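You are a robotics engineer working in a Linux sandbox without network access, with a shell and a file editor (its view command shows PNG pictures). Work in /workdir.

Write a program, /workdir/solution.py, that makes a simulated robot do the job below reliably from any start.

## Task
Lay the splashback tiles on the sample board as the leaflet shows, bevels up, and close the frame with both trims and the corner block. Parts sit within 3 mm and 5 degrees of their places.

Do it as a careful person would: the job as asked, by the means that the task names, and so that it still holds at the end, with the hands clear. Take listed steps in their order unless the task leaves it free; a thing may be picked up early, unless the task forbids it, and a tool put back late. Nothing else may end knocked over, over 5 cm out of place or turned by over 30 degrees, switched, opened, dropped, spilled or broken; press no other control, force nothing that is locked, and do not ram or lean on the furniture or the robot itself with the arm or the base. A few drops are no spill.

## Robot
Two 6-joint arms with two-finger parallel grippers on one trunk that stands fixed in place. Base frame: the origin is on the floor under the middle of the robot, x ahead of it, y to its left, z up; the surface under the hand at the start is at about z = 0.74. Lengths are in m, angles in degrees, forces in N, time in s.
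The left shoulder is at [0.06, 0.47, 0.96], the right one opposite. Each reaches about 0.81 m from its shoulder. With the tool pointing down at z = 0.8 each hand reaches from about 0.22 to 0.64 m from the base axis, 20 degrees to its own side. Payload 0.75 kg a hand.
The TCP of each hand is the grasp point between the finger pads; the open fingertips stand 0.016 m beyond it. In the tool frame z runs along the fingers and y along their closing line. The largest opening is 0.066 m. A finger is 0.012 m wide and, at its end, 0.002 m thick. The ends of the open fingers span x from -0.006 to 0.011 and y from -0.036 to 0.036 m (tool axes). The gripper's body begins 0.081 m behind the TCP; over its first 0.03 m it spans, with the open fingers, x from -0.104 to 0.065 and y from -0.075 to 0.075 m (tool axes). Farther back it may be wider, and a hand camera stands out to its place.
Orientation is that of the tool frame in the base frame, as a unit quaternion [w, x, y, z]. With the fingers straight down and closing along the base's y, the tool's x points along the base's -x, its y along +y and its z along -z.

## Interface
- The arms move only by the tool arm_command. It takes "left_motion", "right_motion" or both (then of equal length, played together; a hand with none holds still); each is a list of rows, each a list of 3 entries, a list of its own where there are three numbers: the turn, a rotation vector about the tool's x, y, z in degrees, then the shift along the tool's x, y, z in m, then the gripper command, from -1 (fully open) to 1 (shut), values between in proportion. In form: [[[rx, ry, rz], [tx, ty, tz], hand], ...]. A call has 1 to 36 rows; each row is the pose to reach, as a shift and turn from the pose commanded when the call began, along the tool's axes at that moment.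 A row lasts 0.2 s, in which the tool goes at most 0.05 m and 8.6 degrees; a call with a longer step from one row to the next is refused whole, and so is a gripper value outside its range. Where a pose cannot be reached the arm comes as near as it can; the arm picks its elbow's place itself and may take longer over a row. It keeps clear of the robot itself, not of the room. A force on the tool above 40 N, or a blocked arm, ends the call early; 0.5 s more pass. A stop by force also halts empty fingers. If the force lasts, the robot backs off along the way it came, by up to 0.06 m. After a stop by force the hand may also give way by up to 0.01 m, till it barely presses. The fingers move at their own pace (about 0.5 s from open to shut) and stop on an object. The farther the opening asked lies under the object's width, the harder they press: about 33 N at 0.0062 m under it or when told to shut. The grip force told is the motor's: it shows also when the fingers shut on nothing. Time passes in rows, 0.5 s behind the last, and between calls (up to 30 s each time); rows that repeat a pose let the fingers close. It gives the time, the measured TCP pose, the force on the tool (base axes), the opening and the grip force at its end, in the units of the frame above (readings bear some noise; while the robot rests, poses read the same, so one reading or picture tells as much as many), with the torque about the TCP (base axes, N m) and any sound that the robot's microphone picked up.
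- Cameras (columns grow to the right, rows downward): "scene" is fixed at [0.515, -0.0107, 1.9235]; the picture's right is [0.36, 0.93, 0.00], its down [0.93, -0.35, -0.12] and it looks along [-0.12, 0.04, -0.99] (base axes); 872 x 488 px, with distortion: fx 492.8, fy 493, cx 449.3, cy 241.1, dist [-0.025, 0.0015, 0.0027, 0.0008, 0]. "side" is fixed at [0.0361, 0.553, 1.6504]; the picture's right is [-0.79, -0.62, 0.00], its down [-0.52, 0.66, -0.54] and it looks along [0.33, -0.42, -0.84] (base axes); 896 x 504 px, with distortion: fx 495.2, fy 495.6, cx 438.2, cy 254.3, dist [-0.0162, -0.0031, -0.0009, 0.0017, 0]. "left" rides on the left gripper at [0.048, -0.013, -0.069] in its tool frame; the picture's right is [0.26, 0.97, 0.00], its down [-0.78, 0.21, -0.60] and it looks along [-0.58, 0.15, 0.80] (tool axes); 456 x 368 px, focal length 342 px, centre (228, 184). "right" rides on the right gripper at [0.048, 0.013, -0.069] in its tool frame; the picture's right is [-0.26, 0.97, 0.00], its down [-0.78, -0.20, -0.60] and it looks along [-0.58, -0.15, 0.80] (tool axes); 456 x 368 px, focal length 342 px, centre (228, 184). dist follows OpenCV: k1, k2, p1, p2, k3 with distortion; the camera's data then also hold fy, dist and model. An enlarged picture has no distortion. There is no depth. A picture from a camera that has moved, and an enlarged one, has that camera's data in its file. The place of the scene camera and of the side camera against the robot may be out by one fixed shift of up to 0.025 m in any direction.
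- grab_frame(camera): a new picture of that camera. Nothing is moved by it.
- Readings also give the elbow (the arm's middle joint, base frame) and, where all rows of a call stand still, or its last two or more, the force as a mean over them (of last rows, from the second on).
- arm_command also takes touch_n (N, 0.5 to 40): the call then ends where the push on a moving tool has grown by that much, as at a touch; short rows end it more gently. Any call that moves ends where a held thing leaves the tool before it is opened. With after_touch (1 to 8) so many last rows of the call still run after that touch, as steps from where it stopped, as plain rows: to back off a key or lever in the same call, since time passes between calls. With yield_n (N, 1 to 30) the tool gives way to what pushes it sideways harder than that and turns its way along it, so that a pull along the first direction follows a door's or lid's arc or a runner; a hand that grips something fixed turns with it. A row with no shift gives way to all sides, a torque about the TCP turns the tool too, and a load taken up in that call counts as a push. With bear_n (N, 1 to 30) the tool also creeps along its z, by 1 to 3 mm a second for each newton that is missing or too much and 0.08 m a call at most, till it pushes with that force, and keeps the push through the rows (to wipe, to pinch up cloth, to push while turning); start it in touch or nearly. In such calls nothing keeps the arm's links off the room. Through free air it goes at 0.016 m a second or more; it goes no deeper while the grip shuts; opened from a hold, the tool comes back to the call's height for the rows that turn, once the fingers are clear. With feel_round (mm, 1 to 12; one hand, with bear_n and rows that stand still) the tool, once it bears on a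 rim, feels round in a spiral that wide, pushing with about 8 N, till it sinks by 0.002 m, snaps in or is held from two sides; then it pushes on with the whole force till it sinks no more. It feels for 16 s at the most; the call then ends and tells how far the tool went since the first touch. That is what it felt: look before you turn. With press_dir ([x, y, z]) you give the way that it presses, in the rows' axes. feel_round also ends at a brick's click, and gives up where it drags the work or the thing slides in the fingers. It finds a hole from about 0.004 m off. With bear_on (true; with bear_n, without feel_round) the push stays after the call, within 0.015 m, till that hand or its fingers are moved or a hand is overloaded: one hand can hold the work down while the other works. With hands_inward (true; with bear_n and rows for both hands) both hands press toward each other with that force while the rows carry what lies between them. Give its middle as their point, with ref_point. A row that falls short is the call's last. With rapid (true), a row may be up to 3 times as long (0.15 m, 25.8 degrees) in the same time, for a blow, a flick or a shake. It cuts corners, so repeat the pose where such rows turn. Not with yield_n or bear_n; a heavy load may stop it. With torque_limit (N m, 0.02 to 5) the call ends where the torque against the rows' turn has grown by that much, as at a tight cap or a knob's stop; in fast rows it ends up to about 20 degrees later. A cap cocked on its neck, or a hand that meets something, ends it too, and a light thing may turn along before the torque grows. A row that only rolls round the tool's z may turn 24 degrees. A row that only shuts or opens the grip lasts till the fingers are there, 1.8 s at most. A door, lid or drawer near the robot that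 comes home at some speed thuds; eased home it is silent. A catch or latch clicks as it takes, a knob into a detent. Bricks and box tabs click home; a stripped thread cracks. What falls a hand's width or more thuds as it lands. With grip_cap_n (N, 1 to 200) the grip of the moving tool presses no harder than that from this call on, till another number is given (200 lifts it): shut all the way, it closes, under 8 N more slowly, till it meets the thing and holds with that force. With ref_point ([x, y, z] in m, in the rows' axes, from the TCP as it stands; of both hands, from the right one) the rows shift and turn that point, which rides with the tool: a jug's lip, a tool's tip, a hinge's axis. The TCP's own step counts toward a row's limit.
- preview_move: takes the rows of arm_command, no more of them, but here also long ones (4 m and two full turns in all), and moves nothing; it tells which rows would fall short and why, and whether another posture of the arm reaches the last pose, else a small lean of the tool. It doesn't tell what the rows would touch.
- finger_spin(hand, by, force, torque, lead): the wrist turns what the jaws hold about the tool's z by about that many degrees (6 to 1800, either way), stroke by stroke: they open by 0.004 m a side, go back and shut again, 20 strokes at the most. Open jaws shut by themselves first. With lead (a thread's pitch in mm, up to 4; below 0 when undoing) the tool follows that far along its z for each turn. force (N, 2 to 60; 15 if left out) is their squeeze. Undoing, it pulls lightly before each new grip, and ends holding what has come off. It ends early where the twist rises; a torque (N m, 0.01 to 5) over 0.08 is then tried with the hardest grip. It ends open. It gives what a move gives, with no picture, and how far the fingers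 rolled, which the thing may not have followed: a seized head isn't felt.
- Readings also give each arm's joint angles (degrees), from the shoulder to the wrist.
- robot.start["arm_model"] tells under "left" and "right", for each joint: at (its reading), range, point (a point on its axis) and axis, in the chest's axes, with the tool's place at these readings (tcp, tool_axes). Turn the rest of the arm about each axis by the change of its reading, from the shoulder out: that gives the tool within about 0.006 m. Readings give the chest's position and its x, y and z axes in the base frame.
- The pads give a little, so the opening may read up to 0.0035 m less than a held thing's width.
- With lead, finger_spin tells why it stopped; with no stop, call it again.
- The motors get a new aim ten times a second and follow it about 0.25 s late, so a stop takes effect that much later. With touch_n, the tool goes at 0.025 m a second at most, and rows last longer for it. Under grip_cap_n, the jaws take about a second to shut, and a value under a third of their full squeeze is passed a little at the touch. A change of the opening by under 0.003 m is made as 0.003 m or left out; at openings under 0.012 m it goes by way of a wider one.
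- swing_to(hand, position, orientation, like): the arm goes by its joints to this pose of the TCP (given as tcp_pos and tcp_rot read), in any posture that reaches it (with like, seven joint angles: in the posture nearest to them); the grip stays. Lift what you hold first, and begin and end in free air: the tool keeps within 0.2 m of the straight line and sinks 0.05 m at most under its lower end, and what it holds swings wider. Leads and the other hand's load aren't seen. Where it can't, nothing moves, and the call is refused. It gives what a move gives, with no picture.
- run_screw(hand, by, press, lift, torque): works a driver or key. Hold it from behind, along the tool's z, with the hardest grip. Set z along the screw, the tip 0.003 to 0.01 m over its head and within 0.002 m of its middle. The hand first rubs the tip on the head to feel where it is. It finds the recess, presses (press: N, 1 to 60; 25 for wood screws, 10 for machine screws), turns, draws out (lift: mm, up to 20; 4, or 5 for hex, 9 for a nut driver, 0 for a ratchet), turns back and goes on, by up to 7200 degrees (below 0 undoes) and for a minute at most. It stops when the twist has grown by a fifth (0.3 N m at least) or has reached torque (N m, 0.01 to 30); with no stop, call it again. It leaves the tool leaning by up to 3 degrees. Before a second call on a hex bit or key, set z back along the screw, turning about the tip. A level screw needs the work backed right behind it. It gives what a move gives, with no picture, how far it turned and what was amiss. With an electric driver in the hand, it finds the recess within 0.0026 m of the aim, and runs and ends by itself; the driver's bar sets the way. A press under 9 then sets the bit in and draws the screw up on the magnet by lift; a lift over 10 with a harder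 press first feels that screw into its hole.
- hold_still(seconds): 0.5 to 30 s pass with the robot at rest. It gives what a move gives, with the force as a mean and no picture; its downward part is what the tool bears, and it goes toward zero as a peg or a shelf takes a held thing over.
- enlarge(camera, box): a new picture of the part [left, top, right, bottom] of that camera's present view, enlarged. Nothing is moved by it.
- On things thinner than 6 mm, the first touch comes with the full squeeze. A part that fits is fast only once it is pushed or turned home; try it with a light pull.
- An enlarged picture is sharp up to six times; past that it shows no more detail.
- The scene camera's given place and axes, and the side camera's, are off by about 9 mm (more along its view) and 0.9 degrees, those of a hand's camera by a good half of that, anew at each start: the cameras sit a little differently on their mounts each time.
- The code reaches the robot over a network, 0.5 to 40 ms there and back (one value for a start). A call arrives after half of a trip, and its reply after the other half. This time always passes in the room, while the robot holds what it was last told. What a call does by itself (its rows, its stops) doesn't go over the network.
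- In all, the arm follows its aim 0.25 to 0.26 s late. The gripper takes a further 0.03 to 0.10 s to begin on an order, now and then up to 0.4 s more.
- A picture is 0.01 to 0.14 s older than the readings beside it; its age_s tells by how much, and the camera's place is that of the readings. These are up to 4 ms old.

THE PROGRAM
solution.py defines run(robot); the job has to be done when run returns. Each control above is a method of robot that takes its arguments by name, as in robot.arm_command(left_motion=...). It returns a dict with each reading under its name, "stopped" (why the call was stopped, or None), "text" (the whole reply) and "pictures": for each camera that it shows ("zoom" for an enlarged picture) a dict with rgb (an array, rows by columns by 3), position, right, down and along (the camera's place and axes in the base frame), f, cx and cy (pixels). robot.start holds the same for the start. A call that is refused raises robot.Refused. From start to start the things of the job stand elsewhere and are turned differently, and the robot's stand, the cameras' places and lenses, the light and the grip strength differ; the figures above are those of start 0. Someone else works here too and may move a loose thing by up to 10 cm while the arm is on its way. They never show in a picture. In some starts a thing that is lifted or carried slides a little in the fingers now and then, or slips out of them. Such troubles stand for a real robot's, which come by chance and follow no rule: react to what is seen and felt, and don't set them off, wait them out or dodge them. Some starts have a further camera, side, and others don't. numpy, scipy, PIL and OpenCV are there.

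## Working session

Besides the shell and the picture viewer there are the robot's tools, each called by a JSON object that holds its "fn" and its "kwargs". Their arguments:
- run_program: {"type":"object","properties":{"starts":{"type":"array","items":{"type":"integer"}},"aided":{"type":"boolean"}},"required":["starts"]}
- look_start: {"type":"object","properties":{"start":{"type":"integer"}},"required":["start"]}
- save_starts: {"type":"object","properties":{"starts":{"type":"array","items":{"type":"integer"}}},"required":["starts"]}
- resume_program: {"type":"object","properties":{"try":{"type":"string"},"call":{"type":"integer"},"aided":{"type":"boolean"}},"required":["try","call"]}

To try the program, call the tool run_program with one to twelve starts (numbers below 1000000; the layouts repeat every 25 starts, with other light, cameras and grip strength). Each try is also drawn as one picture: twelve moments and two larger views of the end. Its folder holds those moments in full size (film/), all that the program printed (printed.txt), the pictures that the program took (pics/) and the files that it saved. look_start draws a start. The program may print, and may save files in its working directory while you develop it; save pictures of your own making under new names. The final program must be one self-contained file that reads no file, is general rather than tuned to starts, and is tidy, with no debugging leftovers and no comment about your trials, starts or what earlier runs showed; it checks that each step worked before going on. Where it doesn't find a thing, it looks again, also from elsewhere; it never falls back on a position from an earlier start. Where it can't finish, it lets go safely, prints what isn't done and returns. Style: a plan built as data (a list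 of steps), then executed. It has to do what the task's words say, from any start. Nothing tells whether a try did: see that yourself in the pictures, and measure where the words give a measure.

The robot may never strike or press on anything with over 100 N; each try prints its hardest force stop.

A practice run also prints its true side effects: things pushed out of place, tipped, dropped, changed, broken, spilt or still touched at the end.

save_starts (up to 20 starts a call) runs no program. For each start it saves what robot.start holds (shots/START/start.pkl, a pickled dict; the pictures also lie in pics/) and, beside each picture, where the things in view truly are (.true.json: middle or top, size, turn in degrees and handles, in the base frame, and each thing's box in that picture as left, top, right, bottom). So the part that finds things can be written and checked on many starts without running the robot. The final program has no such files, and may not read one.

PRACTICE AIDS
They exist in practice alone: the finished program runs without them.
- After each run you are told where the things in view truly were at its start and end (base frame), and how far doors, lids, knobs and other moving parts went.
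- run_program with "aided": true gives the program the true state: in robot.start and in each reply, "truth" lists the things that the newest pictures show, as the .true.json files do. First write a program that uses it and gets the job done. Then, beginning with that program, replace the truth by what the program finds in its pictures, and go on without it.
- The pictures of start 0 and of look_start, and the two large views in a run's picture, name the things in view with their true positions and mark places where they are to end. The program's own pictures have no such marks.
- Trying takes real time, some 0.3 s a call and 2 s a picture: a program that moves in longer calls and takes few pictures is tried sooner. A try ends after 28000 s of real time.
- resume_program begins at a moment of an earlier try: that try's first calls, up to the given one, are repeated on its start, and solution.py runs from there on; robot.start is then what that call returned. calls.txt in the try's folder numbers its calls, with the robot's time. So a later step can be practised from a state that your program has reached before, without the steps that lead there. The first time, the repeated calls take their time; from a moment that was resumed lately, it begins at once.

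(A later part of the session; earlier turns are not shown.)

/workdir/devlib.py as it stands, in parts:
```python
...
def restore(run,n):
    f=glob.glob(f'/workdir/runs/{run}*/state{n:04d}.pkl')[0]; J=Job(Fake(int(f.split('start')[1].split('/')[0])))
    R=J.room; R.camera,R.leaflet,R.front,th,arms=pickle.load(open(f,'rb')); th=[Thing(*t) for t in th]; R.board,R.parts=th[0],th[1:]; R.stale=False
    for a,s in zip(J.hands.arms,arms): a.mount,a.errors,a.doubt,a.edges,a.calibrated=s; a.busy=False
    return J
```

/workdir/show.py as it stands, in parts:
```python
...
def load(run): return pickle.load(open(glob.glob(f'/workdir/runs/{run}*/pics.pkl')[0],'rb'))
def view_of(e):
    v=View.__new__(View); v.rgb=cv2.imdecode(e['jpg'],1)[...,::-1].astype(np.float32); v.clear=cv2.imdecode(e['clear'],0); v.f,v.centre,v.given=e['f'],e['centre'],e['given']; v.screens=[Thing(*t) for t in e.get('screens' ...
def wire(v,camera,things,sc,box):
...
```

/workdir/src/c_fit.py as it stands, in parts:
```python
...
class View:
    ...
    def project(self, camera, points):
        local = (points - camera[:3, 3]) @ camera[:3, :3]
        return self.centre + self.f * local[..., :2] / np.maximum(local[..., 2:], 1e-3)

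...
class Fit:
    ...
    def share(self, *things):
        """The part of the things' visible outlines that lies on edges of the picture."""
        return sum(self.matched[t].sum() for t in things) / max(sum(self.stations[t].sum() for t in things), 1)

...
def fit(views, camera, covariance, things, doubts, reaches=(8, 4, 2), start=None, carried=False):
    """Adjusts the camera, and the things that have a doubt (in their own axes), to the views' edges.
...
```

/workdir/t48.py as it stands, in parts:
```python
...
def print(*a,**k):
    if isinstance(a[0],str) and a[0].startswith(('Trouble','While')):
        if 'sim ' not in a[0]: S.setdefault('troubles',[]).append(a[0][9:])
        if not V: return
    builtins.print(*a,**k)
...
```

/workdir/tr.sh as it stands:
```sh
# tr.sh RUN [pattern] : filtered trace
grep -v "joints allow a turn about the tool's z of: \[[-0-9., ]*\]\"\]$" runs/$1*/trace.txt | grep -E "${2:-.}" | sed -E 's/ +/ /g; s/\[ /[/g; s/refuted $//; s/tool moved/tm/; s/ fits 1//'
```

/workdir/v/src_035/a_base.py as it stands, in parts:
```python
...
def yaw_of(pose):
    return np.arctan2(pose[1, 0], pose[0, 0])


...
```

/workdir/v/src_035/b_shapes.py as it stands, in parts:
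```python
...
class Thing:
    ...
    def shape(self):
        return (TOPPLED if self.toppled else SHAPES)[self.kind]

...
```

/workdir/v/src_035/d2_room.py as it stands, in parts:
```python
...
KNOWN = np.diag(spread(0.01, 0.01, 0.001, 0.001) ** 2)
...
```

{"fn": "run_program", "kwargs": {"starts": [179,186,188,189,190,192,193,195,197,199]}}

```text
start 179: the program ran to its end; ended at 1496 s after 959 calls; force stops 0; side effects: none; picture: runs/036_start179/film.png
truly, at the start (base frame, m): black tile middle [0.612, 0.344, 0.745], turned -67.0 degrees; black tile middle [0.414, 0.066, 0.745], turned 88.0 degrees; black tile middle [0.469, -0.488, 0.745], turned 94.0 degrees; grey half tile middle [0.392, -0.394, 0.745], turned 26.0 degrees; grey tile middle [0.401, 0.184, 0.745], turned 23.0 degrees; grey tile middle [0.727, 0.237, 0.745], turned 160.0 degrees; grey half tile middle [0.68, -0.333, 0.745], turned -116.0 degrees; black tile middle [0.612, 0.091, 0.745], turned -80.0 degrees; green tile middle [0.44, -0.586, 0.745], turned -5.0 degrees; black tile middle [0.424, 0.349, 0.745], turned -174.0 degrees; grey half tile middle [0.594, -0.544, 0.745], turned -133.0 degrees; grey tile middle [0.387, 0.273, 0.745], turned -175.0 degrees; grey tile middle [0.53, 0.16, 0.745], turned -96.0 degrees; grey half tile middle [0.759, -0.549, 0.745], turned 14.0 degrees; short oak trim middle [0.621, -0.416, 0.747], turned -13.0 degrees; long oak trim middle [0.355, -0.112, 0.747], turned -93.0 degrees
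truly, at the end (base frame, m): black tile middle [0.492, -0.05, 0.757], turned -90.0 degrees; black tile middle [0.59, -0.05, 0.757], turned 90.0 degrees; black tile middle [0.59, -0.149, 0.757], turned -90.0 degrees; grey half tile middle [0.442, -0.026, 0.757], turned 0.0 degrees; grey tile middle [0.541, -0.198, 0.757], turned -90.0 degrees; grey tile middle [0.442, -0.2, 0.757], turned -91.0 degrees; grey half tile middle [0.541, -0.026, 0.757], turned 0.0 degrees; black tile middle [0.492, -0.249, 0.757], turned -90.0 degrees; green tile middle [0.492, -0.15, 0.757], turned 90.0 degrees; black tile middle [0.59, -0.248, 0.757], turned -90.0 degrees; grey half tile middle [0.541, -0.273, 0.757], turned -180.0 degrees; grey tile middle [0.442, -0.1, 0.757], turned -90.0 degrees; grey tile middle [0.541, -0.099, 0.757], turned -90.0 degrees; grey half tile middle [0.442, -0.274, 0.757], turned 179.0 degrees; short oak trim middle [0.515, -0.307, 0.759], turned 0.0 degrees; long oak trim middle [0.408, -0.15, 0.759], turned -90.0 degrees
[111 s, call 57] Trouble: the right arm was stopped: stopped in row 3 (right hand): the held thing left the tool; the commanded pose is now the measured one.
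[207 s, call 119] Trouble: the black tile has gone from under the hand.
[1496 s, call 959] All tiles are laid and the frame is closed.
cpu 190 s

start 186: the program ran to its end; ended at 1248 s after 806 calls; force stops 0; side effects: none; picture: runs/036_start186/film.png
truly, at the start (base frame, m): black tile middle [0.324, 0.346, 0.745], turned -92.0 degrees; black tile middle [0.446, 0.218, 0.745], turned -93.0 degrees; black tile middle [0.356, -0.276, 0.745], turned -106.0 degrees; grey half tile middle [0.486, -0.345, 0.745], turned -80.0 degrees; grey tile middle [0.336, 0.209, 0.745], turned -123.0 degrees; grey tile middle [0.529, 0.432, 0.745], turned -110.0 degrees; grey half tile middle [0.74, -0.348, 0.745], turned -158.0 degrees; black tile middle [0.689, 0.293, 0.745], turned -177.0 degrees; green tile middle [0.388, -0.409, 0.745], turned 60.0 degrees; black tile middle [0.644, 0.459, 0.745], turned -136.0 degrees; grey half tile middle [0.625, -0.291, 0.745], turned 46.0 degrees; grey tile middle [0.446, 0.37, 0.745], turned -90.0 degrees; grey tile middle [0.595, 0.186, 0.745], turned -95.0 degrees; grey half tile middle [0.63, -0.371, 0.745], turned 87.0 degrees; short oak trim middle [0.541, -0.551, 0.747], turned -31.0 degrees; long oak trim middle [0.356, -0.038, 0.747], turned -85.0 degrees
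truly, at the end (base frame, m): black tile middle [0.492, 0.05, 0.757], turned 90.0 degrees; black tile middle [0.59, -0.149, 0.757], turned -90.0 degrees; black tile middle [0.59, -0.049, 0.757], turned 90.0 degrees; grey half tile middle [0.541, -0.174, 0.757], turned -90.0 degrees; grey tile middle [0.541, -0.099, 0.757], turned -90.0 degrees; grey tile middle [0.443, 0.0, 0.757], turned 90.0 degrees; grey half tile middle [0.442, -0.173, 0.757], turned 179.0 degrees; black tile middle [0.491, -0.149, 0.757], turned 90.0 degrees; green tile middle [0.492, -0.049, 0.757], turned 90.0 degrees; black tile middle [0.59, 0.049, 0.757], turned 90.0 degrees; grey half tile middle [0.442, 0.074, 0.757], turned 90.0 degrees; grey tile middle [0.442, -0.099, 0.757], turned -91.0 degrees; grey tile middle [0.541, 0.0, 0.757], turned -90.0 degrees; grey half tile middle [0.541, 0.074, 0.757], turned 90.0 degrees; short oak trim middle [0.515, -0.207, 0.759], turned 0.0 degrees; long oak trim middle [0.407, -0.05, 0.759], turned -90.0 degrees
[1248 s, call 806] All tiles are laid and the frame is closed.
cpu 133 s

start 188: the program ran to its end; ended at 807 s after 527 calls; force stops 0; side effects: panel tile12 is still touched; picture: runs/036_start188/film.png
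truly, at the start (base frame, m): black tile middle [0.294, 0.477, 0.745], turned 172.0 degrees; black tile middle [0.427, 0.36, 0.745], turned 39.0 degrees; black tile middle [0.311, -0.163, 0.745], turned -159.0 degrees; grey half tile middle [0.382, -0.4, 0.745], turned -90.0 degrees; grey tile middle [0.299, 0.34, 0.745], turned -88.0 degrees; grey tile middle [0.458, 0.508, 0.745], turned -90.0 degrees; grey half tile middle [0.516, -0.143, 0.745], turned -80.0 degrees; black tile middle [0.544, 0.394, 0.745], turned -113.0 degrees; green tile middle [0.347, -0.277, 0.745], turned -102.0 degrees; black tile middle [0.657, 0.425, 0.745], turned 128.0 degrees; grey half tile middle [0.416, -0.14, 0.745], turned -9.0 degrees; grey tile middle [0.391, 0.519, 0.745], turned -90.0 degrees; grey tile middle [0.552, 0.577, 0.745], turned -68.0 degrees; grey half tile middle [0.636, -0.175, 0.745], turned -86.0 degrees; short oak trim middle [0.617, -0.333, 0.747], turned -32.0 degrees; long oak trim middle [0.299, 0.044, 0.747], turned 106.0 degrees
truly, at the end (base frame, m): black tile middle [0.294, 0.477, 0.745], turned 172.0 degrees; black tile middle [0.427, 0.36, 0.745], turned 39.0 degrees; black tile middle [0.54, 0.002, 0.757], turned 90.0 degrees; grey half tile middle [0.382, -0.4, 0.745], turned -90.0 degrees; grey tile middle [0.299, 0.34, 0.745], turned -88.0 degrees; grey tile middle [0.443, 0.008, 0.757], turned -88.0 degrees; grey half tile middle [0.516, -0.143, 0.745], turned -80.0 degrees; black tile middle [0.54, 0.2, 0.757], turned -90.0 degrees; green tile middle [0.347, -0.277, 0.745], turned -102.0 degrees; black tile middle [0.54, 0.101, 0.757], turned 90.0 degrees; grey half tile middle [0.49, 0.224, 0.757], turned 0.0 degrees; grey tile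 middle [0.458, 0.052, 0.767], turned -90.0 degrees; grey tile middle [0.49, 0.15, 0.757], turned -90.0 degrees; grey half tile middle [0.636, -0.175, 0.745], turned -86.0 degrees; short oak trim middle [0.617, -0.333, 0.747], turned -32.0 degrees; long oak trim middle [0.299, 0.044, 0.747], turned 106.0 degrees
[467 s, call 283] Trouble: the fingers do not get down beside the grey tile.
[508 s, call 315] Trouble: the grey tile does not go down.
[552 s, call 351] Trouble: the grey tile does not go down.
[578 s, call 370] Trouble: the grey tile is not where it should be.
[679 s, call 433] Trouble: the grey tile does not go down.
[706 s, call 452] Trouble: the grey tile is not where it should be.
[729 s, call 467] Trouble: the grey tile is not where it should be.
[759 s, call 489] Trouble: the grey tile cannot be set down as it is held.
[807 s, call 527] Trouble: the grey tile does not go down.
dev abort
cpu 98 s

start 189: the program ran to its end; ended at 1241 s after 809 calls; force stops 0; side effects: none; picture: runs/036_start189/film.png
truly, at the start (base frame, m): black tile middle [0.328, 0.58, 0.745], turned 147.0 degrees; black tile middle [0.381, 0.302, 0.745], turned -93.0 degrees; black tile middle [0.477, -0.479, 0.745], turned 35.0 degrees; grey half tile middle [0.618, -0.152, 0.745], turned 28.0 degrees; grey tile middle [0.286, 0.346, 0.745], turned -105.0 degrees; grey tile middle [0.538, 0.472, 0.745], turned 111.0 degrees; grey half tile middle [0.356, -0.308, 0.745], turned -165.0 degrees; black tile middle [0.552, 0.324, 0.745], turned -96.0 degrees; green tile middle [0.337, -0.446, 0.745], turned 0.0 degrees; black tile middle [0.468, 0.327, 0.745], turned 71.0 degrees; grey half tile middle [0.337, -0.17, 0.745], turned 117.0 degrees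; grey tile middle [0.379, 0.422, 0.745], turned -92.0 degrees; grey tile middle [0.676, 0.32, 0.745], turned -74.0 degrees; grey half tile middle [0.636, -0.301, 0.745], turned -108.0 degrees; short oak trim middle [0.493, -0.241, 0.747], turned 90.0 degrees; long oak trim middle [0.273, 0.054, 0.747], turned -93.0 degrees
truly, at the end (base frame, m): black tile middle [0.442, -0.048, 0.757], turned -90.0 degrees; black tile middle [0.441, 0.15, 0.757], turned -90.0 degrees; black tile middle [0.54, -0.049, 0.757], turned -90.0 degrees; grey half tile middle [0.391, -0.073, 0.757], turned 0.0 degrees; grey tile middle [0.392, 0.1, 0.757], turned -90.0 degrees; grey tile middle [0.491, 0.1, 0.757], turned 90.0 degrees; grey half tile middle [0.392, 0.174, 0.757], turned -90.0 degrees; black tile middle [0.54, 0.15, 0.757], turned -90.0 degrees; green tile middle [0.441, 0.05, 0.757], turned -90.0 degrees; black tile middle [0.54, 0.05, 0.757], turned -90.0 degrees; grey half tile middle [0.49, 0.174, 0.757], turned 90.0 degrees; grey tile middle [0.491, 0.001, 0.757], turned 90.0 degrees; grey tile middle [0.392, 0.001, 0.757], turned -90.0 degrees; grey half tile middle [0.491, -0.073, 0.757], turned -90.0 degrees; short oak trim middle [0.465, -0.107, 0.759], turned 180.0 degrees; long oak trim middle [0.358, 0.05, 0.759], turned -90.0 degrees
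[1163 s, call 736] Trouble: the right arm was stopped: stopped in row 11 (right hand): the held thing left the tool; the commanded pose is now the measured one.
[1240 s, call 809] All tiles are laid and the frame is closed.
cpu 143 s

start 190: the program ran to its end; ended at 1506 s after 897 calls; force stops 0; side effects: none; picture: runs/036_start190/film.png
truly, at the start (base frame, m): black tile middle [0.535, 0.461, 0.745], turned -169.0 degrees; black tile middle [0.349, 0.391, 0.745], turned 45.0 degrees; black tile middle [0.486, -0.521, 0.745], turned -112.0 degrees; grey half tile middle [0.359, -0.456, 0.745], turned 177.0 degrees; grey tile middle [0.358, 0.176, 0.745], turned -22.0 degrees; grey tile middle [0.566, 0.341, 0.745], turned -146.0 degrees; grey half tile middle [0.526, -0.293, 0.745], turned 40.0 degrees; black tile middle [0.608, 0.19, 0.745], turned 166.0 degrees; green tile middle [0.361, -0.304, 0.745], turned -88.0 degrees; black tile middle [0.687, 0.31, 0.745], turned -94.0 degrees; grey half tile middle [0.66, -0.371, 0.745], turned -91.0 degrees; grey tile middle [0.461, 0.303, 0.745], turned -81.0 degrees; grey tile middle [0.479, 0.177, 0.745], turned -53.0 degrees; grey half tile middle [0.463, -0.408, 0.745], turned -128.0 degrees; short oak trim middle [0.591, -0.39, 0.747], turned -92.0 degrees; long oak trim middle [0.316, -0.056, 0.747], turned -87.0 degrees
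truly, at the end (base frame, m): black tile middle [0.492, 0.049, 0.757], turned -90.0 degrees; black tile middle [0.59, 0.05, 0.757], turned 90.0 degrees; black tile middle [0.59, -0.049, 0.757], turned -90.0 degrees; grey half tile middle [0.442, 0.074, 0.757], turned -1.0 degrees; grey tile middle [0.442, -0.1, 0.757], turned 90.0 degrees; grey tile middle [0.541, 0.0, 0.757], turned 90.0 degrees; grey half tile middle [0.541, 0.074, 0.757], turned -180.0 degrees; black tile middle [0.59, -0.147, 0.757], turned 90.0 degrees; green tile middle [0.491, -0.05, 0.757], turned -90.0 degrees; black tile middle [0.491, -0.149, 0.757], turned -90.0 degrees; grey half tile middle [0.441, -0.173, 0.757], turned -90.0 degrees; grey tile middle [0.541, -0.099, 0.757], turned 90.0 degrees; grey tile middle [0.441, -0.001, 0.757], turned -90.0 degrees; grey half tile middle [0.54, -0.173, 0.757], turned -91.0 degrees; short oak trim middle [0.515, -0.207, 0.759], turned 180.0 degrees; long oak trim middle [0.407, -0.05, 0.759], turned -90.0 degrees
[716 s, call 413] Trouble: the black tile cannot be set down as it is held.
[1505 s, call 897] All tiles are laid and the frame is closed.
cpu 191 s

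start 192: the program ran to its end; ended at 1332 s after 882 calls; force stops 0; side effects: none; picture: runs/036_start192/film.png
truly, at the start (base frame, m): black tile middle [0.296, 0.334, 0.745], turned -78.0 degrees; black tile middle [0.39, 0.215, 0.745], turned -89.0 degrees; black tile middle [0.307, -0.291, 0.745], turned -87.0 degrees; grey half tile middle [0.463, -0.298, 0.745], turned -56.0 degrees; grey tile middle [0.289, 0.216, 0.745], turned -21.0 degrees; grey tile middle [0.477, 0.473, 0.745], turned -114.0 degrees; grey half tile middle [0.397, -0.416, 0.745], turned -124.0 degrees; black tile middle [0.651, 0.222, 0.745], turned -173.0 degrees; green tile middle [0.486, -0.584, 0.745], turned -17.0 degrees; black tile middle [0.627, 0.353, 0.745], turned 34.0 degrees; grey half tile middle [0.303, -0.433, 0.745], turned 34.0 degrees; grey tile middle [0.494, 0.345, 0.745], turned 64.0 degrees; grey tile middle [0.514, 0.218, 0.745], turned 18.0 degrees; grey half tile middle [0.552, -0.251, 0.745], turned -68.0 degrees; short oak trim middle [0.636, -0.386, 0.747], turned 26.0 degrees; long oak trim middle [0.303, -0.076, 0.747], turned -82.0 degrees
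truly, at the end (base frame, m): black tile middle [0.442, 0.049, 0.757], turned -90.0 degrees; black tile middle [0.54, -0.149, 0.757], turned -90.0 degrees; black tile middle [0.54, -0.049, 0.757], turned 90.0 degrees; grey half tile middle [0.491, -0.173, 0.757], turned 0.0 degrees; grey tile middle [0.392, -0.099, 0.757], turned 90.0 degrees; grey tile middle [0.392, 0.0, 0.757], turned 91.0 degrees; grey half tile middle [0.393, 0.074, 0.757], turned 90.0 degrees; black tile middle [0.442, -0.149, 0.757], turned 90.0 degrees; green tile middle [0.441, -0.05, 0.757], turned 90.0 degrees; black tile middle [0.54, 0.05, 0.757], turned -90.0 degrees; grey half tile middle [0.392, -0.173, 0.757], turned 0.0 degrees; grey tile middle [0.491, -0.099, 0.757], turned 90.0 degrees; grey tile middle [0.491, -0.001, 0.757], turned -90.0 degrees; grey half tile middle [0.491, 0.074, 0.757], turned -90.0 degrees; short oak trim middle [0.465, -0.207, 0.759], turned -180.0 degrees; long oak trim middle [0.358, -0.05, 0.759], turned -90.0 degrees
[984 s, call 630] Trouble: the left arm was stopped: stopped in row 21 (left hand): the held thing left the tool; the commanded pose is now the measured one.
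[1259 s, call 817] Trouble: the right arm was stopped: stopped in row 5 (right hand): the held thing left the tool; the commanded pose is now the measured one.
[1332 s, call 882] All tiles are laid and the frame is closed.
cpu 153 s

start 193: the program ran to its end; ended at 1467 s after 909 calls; force stops 0; side effects: none; picture: runs/036_start193/film.png
truly, at the start (base frame, m): black tile middle [0.543, 0.246, 0.745], turned -88.0 degrees; black tile middle [0.371, 0.264, 0.745], turned -88.0 degrees; black tile middle [0.322, -0.352, 0.745], turned -142.0 degrees; grey half tile middle [0.414, -0.236, 0.745], turned -98.0 degrees; grey tile middle [0.301, 0.292, 0.745], turned -86.0 degrees; grey tile middle [0.473, 0.412, 0.745], turned -79.0 degrees; grey half tile middle [0.703, -0.391, 0.745], turned 165.0 degrees; black tile middle [0.688, 0.279, 0.745], turned -168.0 degrees; green tile middle [0.371, -0.537, 0.745], turned 176.0 degrees; black tile middle [0.614, 0.432, 0.745], turned 114.0 degrees; grey half tile middle [0.54, -0.455, 0.745], turned 155.0 degrees; grey tile middle [0.373, 0.42, 0.745], turned -130.0 degrees; grey tile middle [0.452, 0.235, 0.745], turned -76.0 degrees; grey half tile middle [0.423, -0.316, 0.745], turned -18.0 degrees; short oak trim middle [0.624, -0.293, 0.747], turned -167.0 degrees; long oak trim middle [0.309, -0.085, 0.747], turned -84.0 degrees
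truly, at the end (base frame, m): black tile middle [0.442, 0.099, 0.757], turned -90.0 degrees; black tile middle [0.442, -0.099, 0.757], turned 91.0 degrees; black tile middle [0.54, -0.098, 0.757], turned 90.0 degrees; grey half tile middle [0.491, -0.123, 0.757], turned -90.0 degrees; grey tile middle [0.391, -0.05, 0.757], turned 91.0 degrees; grey tile middle [0.491, -0.048, 0.757], turned -90.0 degrees; grey half tile middle [0.393, -0.123, 0.757], turned -179.0 degrees; black tile middle [0.54, 0.0, 0.757], turned 90.0 degrees; green tile middle [0.442, 0.001, 0.757], turned 91.0 degrees; black tile middle [0.54, 0.1, 0.757], turned 90.0 degrees; grey half tile middle [0.491, 0.125, 0.757], turned -180.0 degrees; grey tile middle [0.392, 0.05, 0.757], turned 91.0 degrees; grey tile middle [0.491, 0.051, 0.757], turned -90.0 degrees; grey half tile middle [0.392, 0.124, 0.757], turned 89.0 degrees; short oak trim middle [0.465, -0.157, 0.759], turned 180.0 degrees; long oak trim middle [0.357, 0.0, 0.759], turned -90.0 degrees
[1467 s, call 909] All tiles are laid and the frame is closed.
cpu 264 s

start 195: the program ran to its end; ended at 1574 s after 1020 calls; force stops 0; side effects: none; picture: runs/036_start195/film.png
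truly, at the start (base frame, m): black tile middle [0.287, 0.579, 0.745], turned -48.0 degrees; black tile middle [0.383, 0.446, 0.745], turned -103.0 degrees; black tile middle [0.296, -0.031, 0.745], turned -35.0 degrees; grey half tile middle [0.475, -0.354, 0.745], turned 20.0 degrees; grey tile middle [0.272, 0.454, 0.745], turned -86.0 degrees; grey tile middle [0.446, 0.615, 0.745], turned 22.0 degrees; grey half tile middle [0.405, -0.059, 0.745], turned -83.0 degrees; black tile middle [0.564, 0.511, 0.745], turned -87.0 degrees; green tile middle [0.304, -0.232, 0.745], turned 101.0 degrees; black tile middle [0.699, 0.657, 0.745], turned -161.0 degrees; grey half tile middle [0.383, -0.177, 0.745], turned -105.0 degrees; grey tile middle [0.658, 0.5, 0.745], turned 101.0 degrees; grey tile middle [0.485, 0.449, 0.745], turned -96.0 degrees; grey half tile middle [0.493, -0.035, 0.745], turned 69.0 degrees; short oak trim middle [0.578, -0.171, 0.747], turned -84.0 degrees; long oak trim middle [0.265, 0.235, 0.747], turned -90.0 degrees
truly, at the end (base frame, m): black tile middle [0.441, 0.299, 0.757], turned -90.0 degrees; black tile middle [0.54, 0.102, 0.757], turned 90.0 degrees; black tile middle [0.54, 0.299, 0.757], turned -90.0 degrees; grey half tile middle [0.391, 0.324, 0.757], turned 90.0 degrees; grey tile middle [0.391, 0.25, 0.757], turned -90.0 degrees; grey tile middle [0.491, 0.25, 0.757], turned -90.0 degrees; grey half tile middle [0.49, 0.324, 0.757], turned -90.0 degrees; black tile middle [0.54, 0.2, 0.757], turned -90.0 degrees; green tile middle [0.442, 0.2, 0.757], turned -90.0 degrees; black tile middle [0.442, 0.102, 0.757], turned 90.0 degrees; grey half tile middle [0.39, 0.077, 0.757], turned 90.0 degrees; grey tile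 middle [0.393, 0.151, 0.757], turned 90.0 degrees; grey tile middle [0.491, 0.151, 0.757], turned -90.0 degrees; grey half tile middle [0.491, 0.076, 0.757], turned 90.0 degrees; short oak trim middle [0.465, 0.043, 0.759], turned 180.0 degrees; long oak trim middle [0.357, 0.2, 0.759], turned -90.0 degrees
[147 s, call 80] Trouble: the left arm was stopped: stopped in row 8 (left hand): the held thing left the tool; the commanded pose is now the measured one.
[729 s, call 459] Trouble: the black tile cannot be set down as it is held.
[1397 s, call 883] Trouble: the corner block does not lie well in the fingers.
[1574 s, call 1020] All tiles are laid and the frame is closed.
cpu 167 s

start 197: the program ran to its end; ended at 1459 s after 904 calls; force stops 0; side effects: none; picture: runs/036_start197/film.png
truly, at the start (base frame, m): black tile middle [0.364, 0.38, 0.745], turned -56.0 degrees; black tile middle [0.446, 0.201, 0.745], turned -90.0 degrees; black tile middle [0.403, -0.33, 0.745], turned -60.0 degrees; grey half tile middle [0.627, -0.252, 0.745], turned -171.0 degrees; grey tile middle [0.336, 0.174, 0.745], turned -105.0 degrees; grey tile middle [0.487, 0.305, 0.745], turned -164.0 degrees; grey half tile middle [0.688, -0.369, 0.745], turned -58.0 degrees; black tile middle [0.726, 0.242, 0.745], turned -19.0 degrees; green tile middle [0.445, -0.568, 0.745], turned -158.0 degrees; black tile middle [0.647, 0.45, 0.745], turned -91.0 degrees; grey half tile middle [0.403, -0.469, 0.745], turned -17.0 degrees; grey tile middle [0.491, 0.484, 0.745], turned -32.0 degrees; grey tile middle [0.598, 0.191, 0.745], turned 65.0 degrees; grey half tile middle [0.537, -0.316, 0.745], turned 29.0 degrees; short oak trim middle [0.609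, -0.462, 0.747], turned -176.0 degrees; long oak trim middle [0.313, -0.067, 0.747], turned -89.0 degrees
truly, at the end (base frame, m): black tile middle [0.59, 0.05, 0.757], turned 90.0 degrees; black tile middle [0.59, -0.148, 0.757], turned -90.0 degrees; black tile middle [0.59, -0.049, 0.757], turned -90.0 degrees; grey half tile middle [0.443, -0.174, 0.757], turned -180.0 degrees; grey tile middle [0.541, -0.099, 0.757], turned -90.0 degrees; grey tile middle [0.442, 0.0, 0.757], turned 90.0 degrees; grey half tile middle [0.442, 0.074, 0.757], turned -90.0 degrees; black tile middle [0.492, -0.149, 0.757], turned -90.0 degrees; green tile middle [0.492, -0.049, 0.757], turned -90.0 degrees; black tile middle [0.491, 0.05, 0.757], turned -90.0 degrees; grey half tile middle [0.541, -0.173, 0.757], turned 90.0 degrees; grey tile middle [0.541, 0.001, 0.757], turned 90.0 degrees; grey tile middle [0.443, -0.1, 0.757], turned 90.0 degrees; grey half tile middle [0.54, 0.074, 0.757], turned -180.0 degrees; short oak trim middle [0.515, -0.207, 0.759], turned -180.0 degrees; long oak trim middle [0.407, -0.05, 0.759], turned 90.0 degrees
[1458 s, call 904] All tiles are laid and the frame is closed.
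cpu 237 s

start 199: the program ran to its end; ended at 1455 s after 921 calls; force stops 0; side effects: none; picture: runs/036_start199/film.png
truly, at the start (base frame, m): black tile middle [0.318, 0.474, 0.745], turned 96.0 degrees; black tile middle [0.401, 0.203, 0.745], turned -89.0 degrees; black tile middle [0.31, -0.211, 0.745], turned 98.0 degrees; grey half tile middle [0.405, -0.28, 0.745], turned -158.0 degrees; grey tile middle [0.294, 0.262, 0.745], turned 26.0 degrees; grey tile middle [0.482, 0.37, 0.745], turned -79.0 degrees; grey half tile middle [0.646, -0.395, 0.745], turned -149.0 degrees; black tile middle [0.724, 0.327, 0.745], turned -74.0 degrees; green tile middle [0.336, -0.506, 0.745], turned 109.0 degrees; black tile middle [0.613, 0.32, 0.745], turned -71.0 degrees; grey half tile middle [0.518, -0.3, 0.745], turned 132.0 degrees; grey tile middle [0.398, 0.413, 0.745], turned 82.0 degrees; grey tile middle [0.484, 0.227, 0.745], turned -70.0 degrees; grey half tile middle [0.459, -0.395, 0.745], turned 117.0 degrees; short oak trim middle [0.569, -0.479, 0.747], turned 166.0 degrees; long oak trim middle [0.285, 0.013, 0.747], turned 80.0 degrees
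truly, at the end (base frame, m): black tile middle [0.442, 0.05, 0.757], turned 90.0 degrees; black tile middle [0.54, -0.148, 0.757], turned -90.0 degrees; black tile middle [0.54, -0.049, 0.757], turned -90.0 degrees; grey half tile middle [0.392, -0.172, 0.757], turned -179.0 degrees; grey tile middle [0.391, -0.098, 0.757], turned 91.0 degrees; grey tile middle [0.491, -0.098, 0.757], turned 90.0 degrees; grey half tile middle [0.392, 0.074, 0.757], turned -179.0 degrees; black tile middle [0.441, -0.148, 0.757], turned -90.0 degrees; green tile middle [0.441, -0.049, 0.757], turned -90.0 degrees; black tile middle [0.54, 0.05, 0.757], turned -90.0 degrees; grey half tile middle [0.491, 0.075, 0.757], turned -90.0 degrees; grey tile middle [0.392, 0.0, 0.757], turned 91.0 degrees; grey tile middle [0.491, 0.001, 0.757], turned -90.0 degrees; grey half tile middle [0.491, -0.173, 0.757], turned -180.0 degrees; short oak trim middle [0.465, -0.206, 0.759], turned -180.0 degrees; long oak trim middle [0.358, -0.05, 0.759], turned 90.0 degrees
[942 s, call 576] Trouble: the right arm was stopped: stopped in row 11 (right hand): the held thing left the tool; the commanded pose is now the measured one.
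[1455 s, call 921] All tiles are laid and the frame is closed.
cpu 216 s
```

```bash
cd /workdir; bash tr.sh 036_start188 | awk '$2>=236 && $2<=352' | cut -c1-300 | grep -vE "TEXT|settle|set_fingers|!!|TAKE|PUT|LET_GO" | head -70
```

```text
 387.8 236 glide: miss [0.1 -0.9 1.5] rot [-0.3 0.1 -0. ] F [5.6 -6.4 -4.3]
 392.9 239 survey: pics to #65; 17 parts, missing []; laid: 0:0.4,0.7/0.2 1:0.3,1.1/0.2 2:0.4,0.4/0.0 3:0.5,0.8/-0.5 4:-0.3,-1.1/1.4
 392.9 239 PUSH left grey tile shift [6.4 1.4 0. ] tilt 25 cost 0.3 expect slot[1.2 -0.5 -0. ] max 1.2
 397.2 241 look#66 True share 0.92 of 328 tm [0.1 -0.1 -0.1] [-0.1 0. -0.1] 
 400.4 243 glide: miss [-0.6 0.2 -0.2] rot [-0. -0.1 -0.2] F [-3.5 3.7 2.9]
 400.4 243 descend: miss [-0.6 0.2 -0.2] rot [-0. -0.1 -0.2] F [-3.5 3.7 2.9]
 401.6 244 glide: miss [-1.3 -0.7 -0.8] rot [-0.1 -0.2 -0.2] F [-5.1 4.2 2.4]
 403.4 246 glide: miss [0.7 0.7 -0.4] rot [-0.5 -0.1 -0.1] F [5.6 -4.7 -4.3]
 409.2 250 survey: pics to #67; 17 parts, missing []; laid: 0:0.2,0.7/-0.1 1:0.4,1.1/0.1 2:0.4,0.4/0.0 3:0.5,0.7/-0.5 4:0.4,-1.3/0.7
 409.2 250 PUSH left grey tile shift [0. 6.6 0. ] tilt 25 cost 0.5 expect slot[1.2 0.7 -0. ] max 1.2
 414.9 252 look#68 True share 0.98 of 327 tm [-0.5 -0.1 0.1] [-0. -0. 0.] 
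 417.8 254 glide: miss [-1.6 0.7 -1.5] rot [0.1 0.3 -0.1] F [-7. 8.6 2.7]
 417.8 254 descend: miss [-1.6 0.7 -1.5] rot [0.1 0.3 -0.1] F [-7. 8.6 2.7]
 418.9 255 glide: miss [-3.3 -1.2 1.4] rot [0.1 0.5 -0.3] F [9. -11.8 -4.4]
 420.8 257 glide: miss [1.3 -0.6 0.9] rot [-0.2 0.3 0.1] F [0.2 0.2 -3.8]
 426.9 260 survey: pics to #69; 17 parts, missing []; laid: 0:0.3,0.7/0.0 1:0.3,1.0/0.2 2:0.4,0.4/0.0 3:0.5,0.2/-0.6 4:0.4,0.5/-0.4
 426.9 260 DO ('lay', ['the grey tile in row 2, place 3'])
 426.9 260 CARRY left grey tile [439.9 505.3 740. ] cost 0.9 tilt 12 off 0 spots 85
 435.2 262 look#70 True share 0.81 of 674 tm [-0.5 0.4 -0.1] [0.1 0. -0.1] grey tile [55. 13.] [55. 13.] vs guess [0. -0.2 0. -0. 0. -0.1] b(-106.3 258.9 0.0 | 0.0 0.0 -89.8) 
 436.8 264 look#71 True share 0.80 of 482 tm [0. -0.1 0. ] [0. -0. 0.] grey tile [41. 13.] [42. 13.] vs guess [-0.1 -0.2 0. -0. -0. 0. ] b(-106.4 258.6 0.0 | 0.0 0.0 -89.8) 
 438.5 265 glide: miss [-0.8 -0.7 0.4] rot [0.1 -0. 0.3] F [-2.2 0.2 2. ]
 438.5 265 descend: miss [-0.8 -0.7 0.4] rot [0.1 -0. 0.3] F [-2.2 0.2 2. ]
 439.6 266 take: width 48.3 miss [-0.2 -0.6 0.4] rot [-0. -0.3 0.2] F [-3.4 -1.3 1.5]
 444.6 268 look#72 True share 0.84 of 267 tm [0.5 -0.3 0.3] [-0.2 -0. -0. ] grey tile [38. 13.] [39. 13.] vs guess [0.6 -0.1 0.1 0.1 0. -0.2] b(-87.3 -202.4 34.5 | -0.1 0.3 -90.5) slot[-12.6 -4. 22.9] max 23.2 
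 445.7 269 glide: miss [-2.5 -0.3 -2.3] rot [0.5 0.1 -0.3] F [1.4 -2. 1.5]
 449.9 274 glide: miss [-1. 0.7 1.9] rot [0. 0.2 0. ] F [-5.3 6. 7.3]
 449.9 274 set_down: True
 458.8 279 survey: pics to #73; 17 parts, missing []; laid: 0:0.3,0.7/-0.0 1:0.3,1.0/0.3 2:0.4,0.4/0.0 3:0.5,0.3/-0.5 4:0.4,0.5/-0.4 5:-12.3,-2.8/0.2
 458.8 279 PUSH left grey tile shift [17.4 3.8 0. ] tilt 25 cost 0.2 expect slot[1.2 0.7 -0. ] max 1.2
 464.2 281 look#74 True share 0.78 of 348 tm [-0.3 -0.3 0.1] [0.1 0. 0.1] refuted ['grey tile']
 467.2 283 glide: miss [-0.7 0.6 6.4] rot [0.5 -0.3 0. ] F [-6.1 6.7 12.5]
 467.2 283 descend: miss [-0.7 0.6 6.4] rot [0.5 -0.3 0. ] F [-6.1 6.7 12.5]
 467.2 283 PRINT Trouble: the fingers do not get down beside the grey tile.
 468.4 284 glide: miss [-0.3 -2.6 3.9] rot [-0.7 0.1 -0.2] F [0.8 -0.6 -4.7]
 475.7 297 survey: pics to #83; 17 parts, missing []; laid: 0:0.3,0.6/0.0 1:0.3,1.0/0.2 2:0.4,0.4/-0.0 3:0.5,0.3/-0.5 4:0.5,0.4/-0.3
 475.7 297 CARRY left grey tile [372. 515.5 740. ] cost 1.0 tilt 12 off 0 spots 85
 487.6 299 look#84 True share 0.81 of 729 tm [-0.1 0.5 -0.6] [0. -0. -0.1] grey tile [56. 13.] [56. 14.] vs guess [0.3 -0.4 0. 0. -0. -0. ] b(-173.8 269.7 0.0 | 0.0 0.0 -90.2) 
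 489.2 301 look#85 True share 0.78 of 494 tm [0. 0.1 0. ] [-0. -0.1 0. ] grey tile [44. 13.] [44. 13.] vs guess [-0. -0.1 0. -0. 0. 0. ] b(-173.9 269.6 0.0 | 0.0 0.0 -90.1) 
 490.9 302 glide: miss [-2. 1.1 -1.5] rot [0. 0.4 0.2] F [2.3 1.1 1.8]
 490.9 302 descend: miss [-2. 1.1 -1.5] rot [0. 0.4 0.2] F [2.3 1.1 1.8]
 492.0 303 take: width 48.3 miss [-1.8 0.8 -1.8] rot [-0.1 0.2 0.3] F [1.7 1.1 6.2]
 497.1 305 look#86 True fits 7 share 0.75 of 291 tm [-0.2 -0.7 0.1] [-0.2 0.1 0. ] grey tile [23. 13.] [41. 13.] vs guess [0.1 -2. -0.6 0.5 0.1 -0.1] b(-86.9 -204.6 37.5 | 0.0 0.7 -90.5) slot[-12.2 -6.2 25.9] max 26.5 
 499.0 306 glide: miss [0.3 -1.2 1.6] rot [0. 0.1 0.1] F [11.5 -9.5 -4.7]
 502.7 310 glide: miss [2.1 -2.2 11.3] rot [-0.8 -0.4 0.2] F [-6.7 6.4 18.1]
 502.7 310 set_down: False
 504.6 312 look#87 True fits 7 share 0.82 of 302 tm [0.2 -0.1 0.1] [0.1 0. 0. ] grey tile [24. 13.] [41. 13.] vs guess [0.4 -0.2 0.5 0.4 0.1 -0. ] b(-87.5 -200.4 36.7 | -0.0 0.6 -90.1) slot[-12.8 -2. 25.1] max 25.6 
 506.4 313 glide: miss [-1.3 0.1 -3.1] rot [-0. 0.1 -0.2] F [1.3 -2.3 1.2]
 508.5 315 glide: miss [1.6 -1.5 11.5] rot [-0.7 -0.2 0.3] F [-9. 8.9 16.4]
 508.5 315 set_down: False
 508.5 315 PRINT Trouble: the grey tile does not go down.
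 509.8 316 glide: miss [-0.1 -0.7 0.1] rot [-0.1 0. -0. ] F [0.7 0. -5.5]
 515.5 319 glide: miss [-0.8 1.1 -0.2] rot [0.2 0.2 0.1] F [0.7 -0.3 4.4]
 525.3 332 survey: pics to #96; 17 parts, missing []; laid: 0:0.3,0.6/0.0 1:0.3,1.1/0.2 2:0.4,0.4/-0.1 3:0.5,0.4/-0.5 4:0.5,0.4/-0.3
 525.3 332 CARRY left grey tile [260.7 -87.2 740. ] cost 1.0 tilt 22 off 0 spots 85
 532.8 334 look#97 True share 0.82 of 290 tm [0.1 0.3 0.2] [0.1 -0.1 -0. ] grey tile [56. 13.] [56. 16.] vs guess [0.7 -1.5 0. -0. 0. -0.1] b(-291.8 -332.9 -0.0 | 0.0 0.0 -90.9) 
 534.5 336 look#98 True share 0.86 of 243 tm [-0.2 -0.2 0. ] [0. 0.1 0. ] grey tile [39. 13.] [39. 13.] vs guess [-0.1 1. -0. 0. -0. -0. ] b(-291.9 -331.9 -0.0 | 0.0 0.0 -90.9) 
 536.2 337 glide: miss [-0.7 -0.5 0.2] rot [-0.3 -0.2 -0.2] F [-3. 7.8 2.6]
 536.2 337 descend: miss [-0.7 -0.5 0.2] rot [-0.3 -0.2 -0.2] F [-3. 7.8 2.6]
 537.3 338 take: width 48.3 miss [-0.4 -0.9 0.3] rot [-0.3 -0.2 -0. ] F [-3.5 7.8 2.2]
 540.6 340 look#99 True fits 7 share 0.68 of 361 tm [-0.1 0.6 -0.4] [-0.3 -0.1 -0. ] grey tile [24. 13.] [42. 13.] vs guess [0.2 -0.9 -0.9 -0.5 -0.1 -0.1] b(-88.2 -200.9 37.3 | 0.2 -0.1 -89.9) slot[-13.5 -2.5 25.7] max 25.9 
 542.5 341 glide: miss [0.9 0.4 -0.6] rot [-0.2 0.2 0.2] F [2.6 -1.7 1.9]
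 547.7 347 glide: miss [2.3 -2.4 11.3] rot [-0.8 -0.4 0.4] F [-4.8 5.6 13. ]
 547.7 347 set_down: False
 549.4 349 look#100 True fits 7 share 0.70 of 374 tm [0.2 -0.2 -0.1] [0. -0. 0.] grey tile [24. 13.] [41. 13.] vs guess [0.7 -0.8 -0.4 0.6 0.1 -0.1] b(-90.1 -201.6 37.8 | -0.3 0.7 -90.1) slot[-15.3 -3.2 26.2] max 26.9 
 551.2 350 glide: miss [0.2 -0.3 -0.6] rot [0.1 -0.1 0. ] F [1. -1.4 1.8]
 552.5 351 glide: miss [2.6 -2.6 10.1] rot [-1. -0.1 0.9] F [-6.9 7.1 15.3]
 552.5 351 set_down: False
 552.5 351 PRINT Trouble: the grey tile does not go down.
 553.9 352 glide: miss [0. 0. -2.1] rot [0.2 -0. -0.1] F [0.7 -0.9 -5.7]
```

```bash
cd /workdir && cat t55.py; cat > t67.py <<'EOF'
from show import *
run=sys.argv[1]
for n in sys.argv[2:]:
    J=restore(run,int(n))
    print(n,[(p.kind[:5],*np.round(p.place*1000).astype(int).tolist(),round(np.degrees(yaw_of(p.pose)))) for p in J.room.parts if 'grey' in p.kind or 'black' in p.kind])
EOF
python3 t67.py 036_start188 279 297 332; python3 - <<'EOF'
from show import *
L=load('036_start188')
for k in range(73,85): print(k,L[k]['tag'],L[k]['n'])
EOF
```

```text
# replay a survey: t55.py RUN n_before n : prints examine hypotheses
from show import *
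import sys, devlib
run=sys.argv[1]; L=load(run); J=restore(run,int(sys.argv[2])); n=int(sys.argv[3]); R=J.room
views=[view_of(e) for e in L if e['tag']=='survey' and e['n']==n]
B=inverse(R.board.pose)
def bp(p):
    b=B@p; return np.r_[b[:3,3]/MM,Rotation.from_matrix(b[:3,:3]).as_euler('xyz')/DEG].round(1)
_fit=devlib.fit
def fit(views,camera,cov,things,doubts,reaches=(8,4,2),*a,**k):
    f=_fit(views,camera,cov,things,doubts,reaches,*a,**k)
    if len(doubts)==1 and reaches==(3,2):
        p=things[-1]; print('  ',p.kind,p.toppled,bp(p.pose),f.sighted[p],f.stations[p],f.matched[p],'%.2f'%f.share(p),f.confirms(p))
    elif len(doubts)>1: print('ALL',[(p.kind[:4],round(f.share(p),2)) for p in doubts])
    return f
devlib.fit=fit
R.recheck(views)
279 [('grey ', 476, 148, 752, -90), ('black', 526, 99, 752, -89), ('grey ', 372, 516, 740, 91), ('black', 411, 357, 740, 39), ('grey ', 465, 45, 752, -89), ('black', 525, 198, 752, 91), ('grey ', 282, 336, 740, 93), ('black', 527, 0, 752, -89), ('black', 276, 473, 740, 173)]
297 [('grey ', 476, 148, 752, -90), ('black', 526, 99, 752, -89), ('grey ', 372, 516, 740, 91), ('black', 411, 357, 740, 39), ('black', 525, 198, 752, 91), ('grey ', 282, 336, 740, 93), ('black', 527, 0, 752, -89), ('black', 276, 473, 740, 173), ('grey ', 819, -352, 740, 81)]
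332 [('grey ', 476, 148, 752, -90), ('black', 526, 99, 752, -89), ('grey ', 261, -87, 740, -90), ('black', 411, 357, 740, 39), ('black', 525, 198, 752, 91), ('grey ', 282, 336, 740, 93), ('black', 527, 0, 752, -89), ('black', 276, 473, 740, 173), ('grey ', 819, -352, 740, 81)]
73 survey 279
74 look left True 281
75 survey 297
76 survey 297
77 survey 297
78 survey 297
79 survey 297
80 survey 297
81 survey 297
82 survey 297
83 survey 297
84 look left True 299
```

```bash
cd /workdir && cat > t68.py <<'EOF'
from show import *
run,n=sys.argv[1],int(sys.argv[2]); L=load(run); J=restore(run,n); R=J.room
views=[view_of(e) for e in L if e['tag']=='survey' and e['n']==n]
ims=[]
for a in sys.argv[3:]:
    P=np.r_[np.array(a.split(','),float)/1000,0.745]
    v=max(views,key=lambda v:-np.linalg.norm(v.project(R.camera,P)-v.centre)); c=v.project(R.camera,P).astype(int)
    x0,y0=np.clip(c-(170,130),0,np.array(v.clear.shape[::-1])-(340,260))
    ims.append(wire(v,R.camera,[p for p in R.parts if np.linalg.norm(p.place-P)<0.15],2,(x0,y0,x0+340,y0+260)))
cv2.imwrite('v/a.jpg',np.hstack(ims))
for p in R.parts:
    f=fit(views,R.camera,KNOWN,R.things,{},(2,))
    break
for p in R.parts: print(p.kind,(p.place*1000).round(),f.sighted[p],f.stations[p],f.matched[p],round(f.share(p),2))
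EOF
python3 t68.py 036_start188 297 819,-352 430,5
```

```text
grey tile [476. 148. 752.] [115.  45.] [115.  45.] [114.  42.] 0.98
black tile [526.  99. 752.] [98. 39.] [97. 39.] [97. 39.] 1.0
grey tile [372. 516. 740.] [58. 26.] [58. 26.] [58. 26.] 1.0
black tile [411. 357. 740.] [221.  92.] [221.  92.] [218.  89.] 0.98
black tile [525. 198. 752.] [116.  52.] [113.  52.] [113.  52.] 1.0
grey tile [282. 336. 740.] [116.  52.] [116.  52.] [116.  52.] 1.0
black tile [527.  -0. 752.] [77. 32.] [74. 32.] [74. 31.] 0.99
black tile [276. 473. 740.] [81. 30.] [81. 30.] [78. 29.] 0.96
green tile [ 338. -281.  740.] [110.  39.] [110.  39.] [110.  39.] 1.0
half tile [ 505. -145.  740.] [86. 78.] [86. 78.] [85. 78.] 0.99
half tile [ 374. -403.  740.] [26. 26.] [26. 26.] [26. 26.] 1.0
half tile [475. 222. 752.] [66. 54.] [66. 54.] [62. 54.] 0.97
half tile [ 626. -176.  740.] [62. 78.] [62. 78.] [61. 76.] 0.98
long trim [286.  39. 740.] [432.  60.] [432.  60.] [380.  55.] 0.88
short trim [ 608. -333.  740.] [336.  66.] [336.  66.] [321.  61.] 0.95
corner block [ 243. -301.  740.] [24. 33.] [24. 33.] [24. 32.] 0.98
grey tile [ 819. -352.  740.] [63. 44.] [63. 44.] [51. 26.] 0.72
```

View /workdir/v/a.jpg

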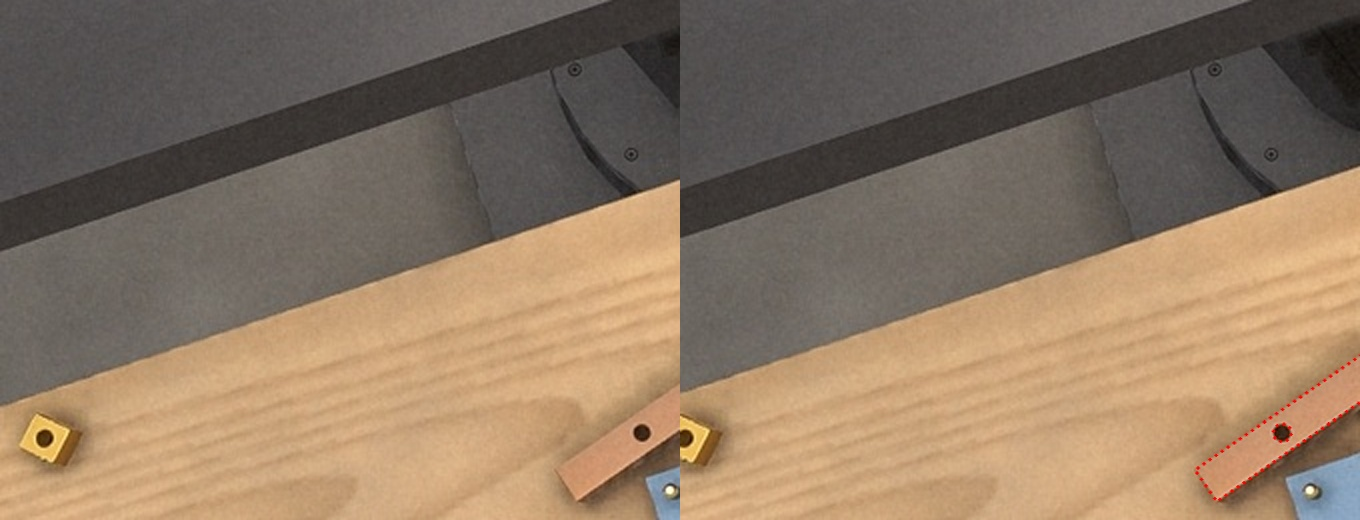

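```bash
cd /workdir && sed -i 's/v.project(R.camera,P)-v.centre))/v.project(R.camera,P)-np.array(v.clear.shape[::-1])\/2))/; /^for p in R.parts: print/d' t68.py && python3 t68.py 036_start188 297 819,-352 430,5
```

```text
(no output)
```

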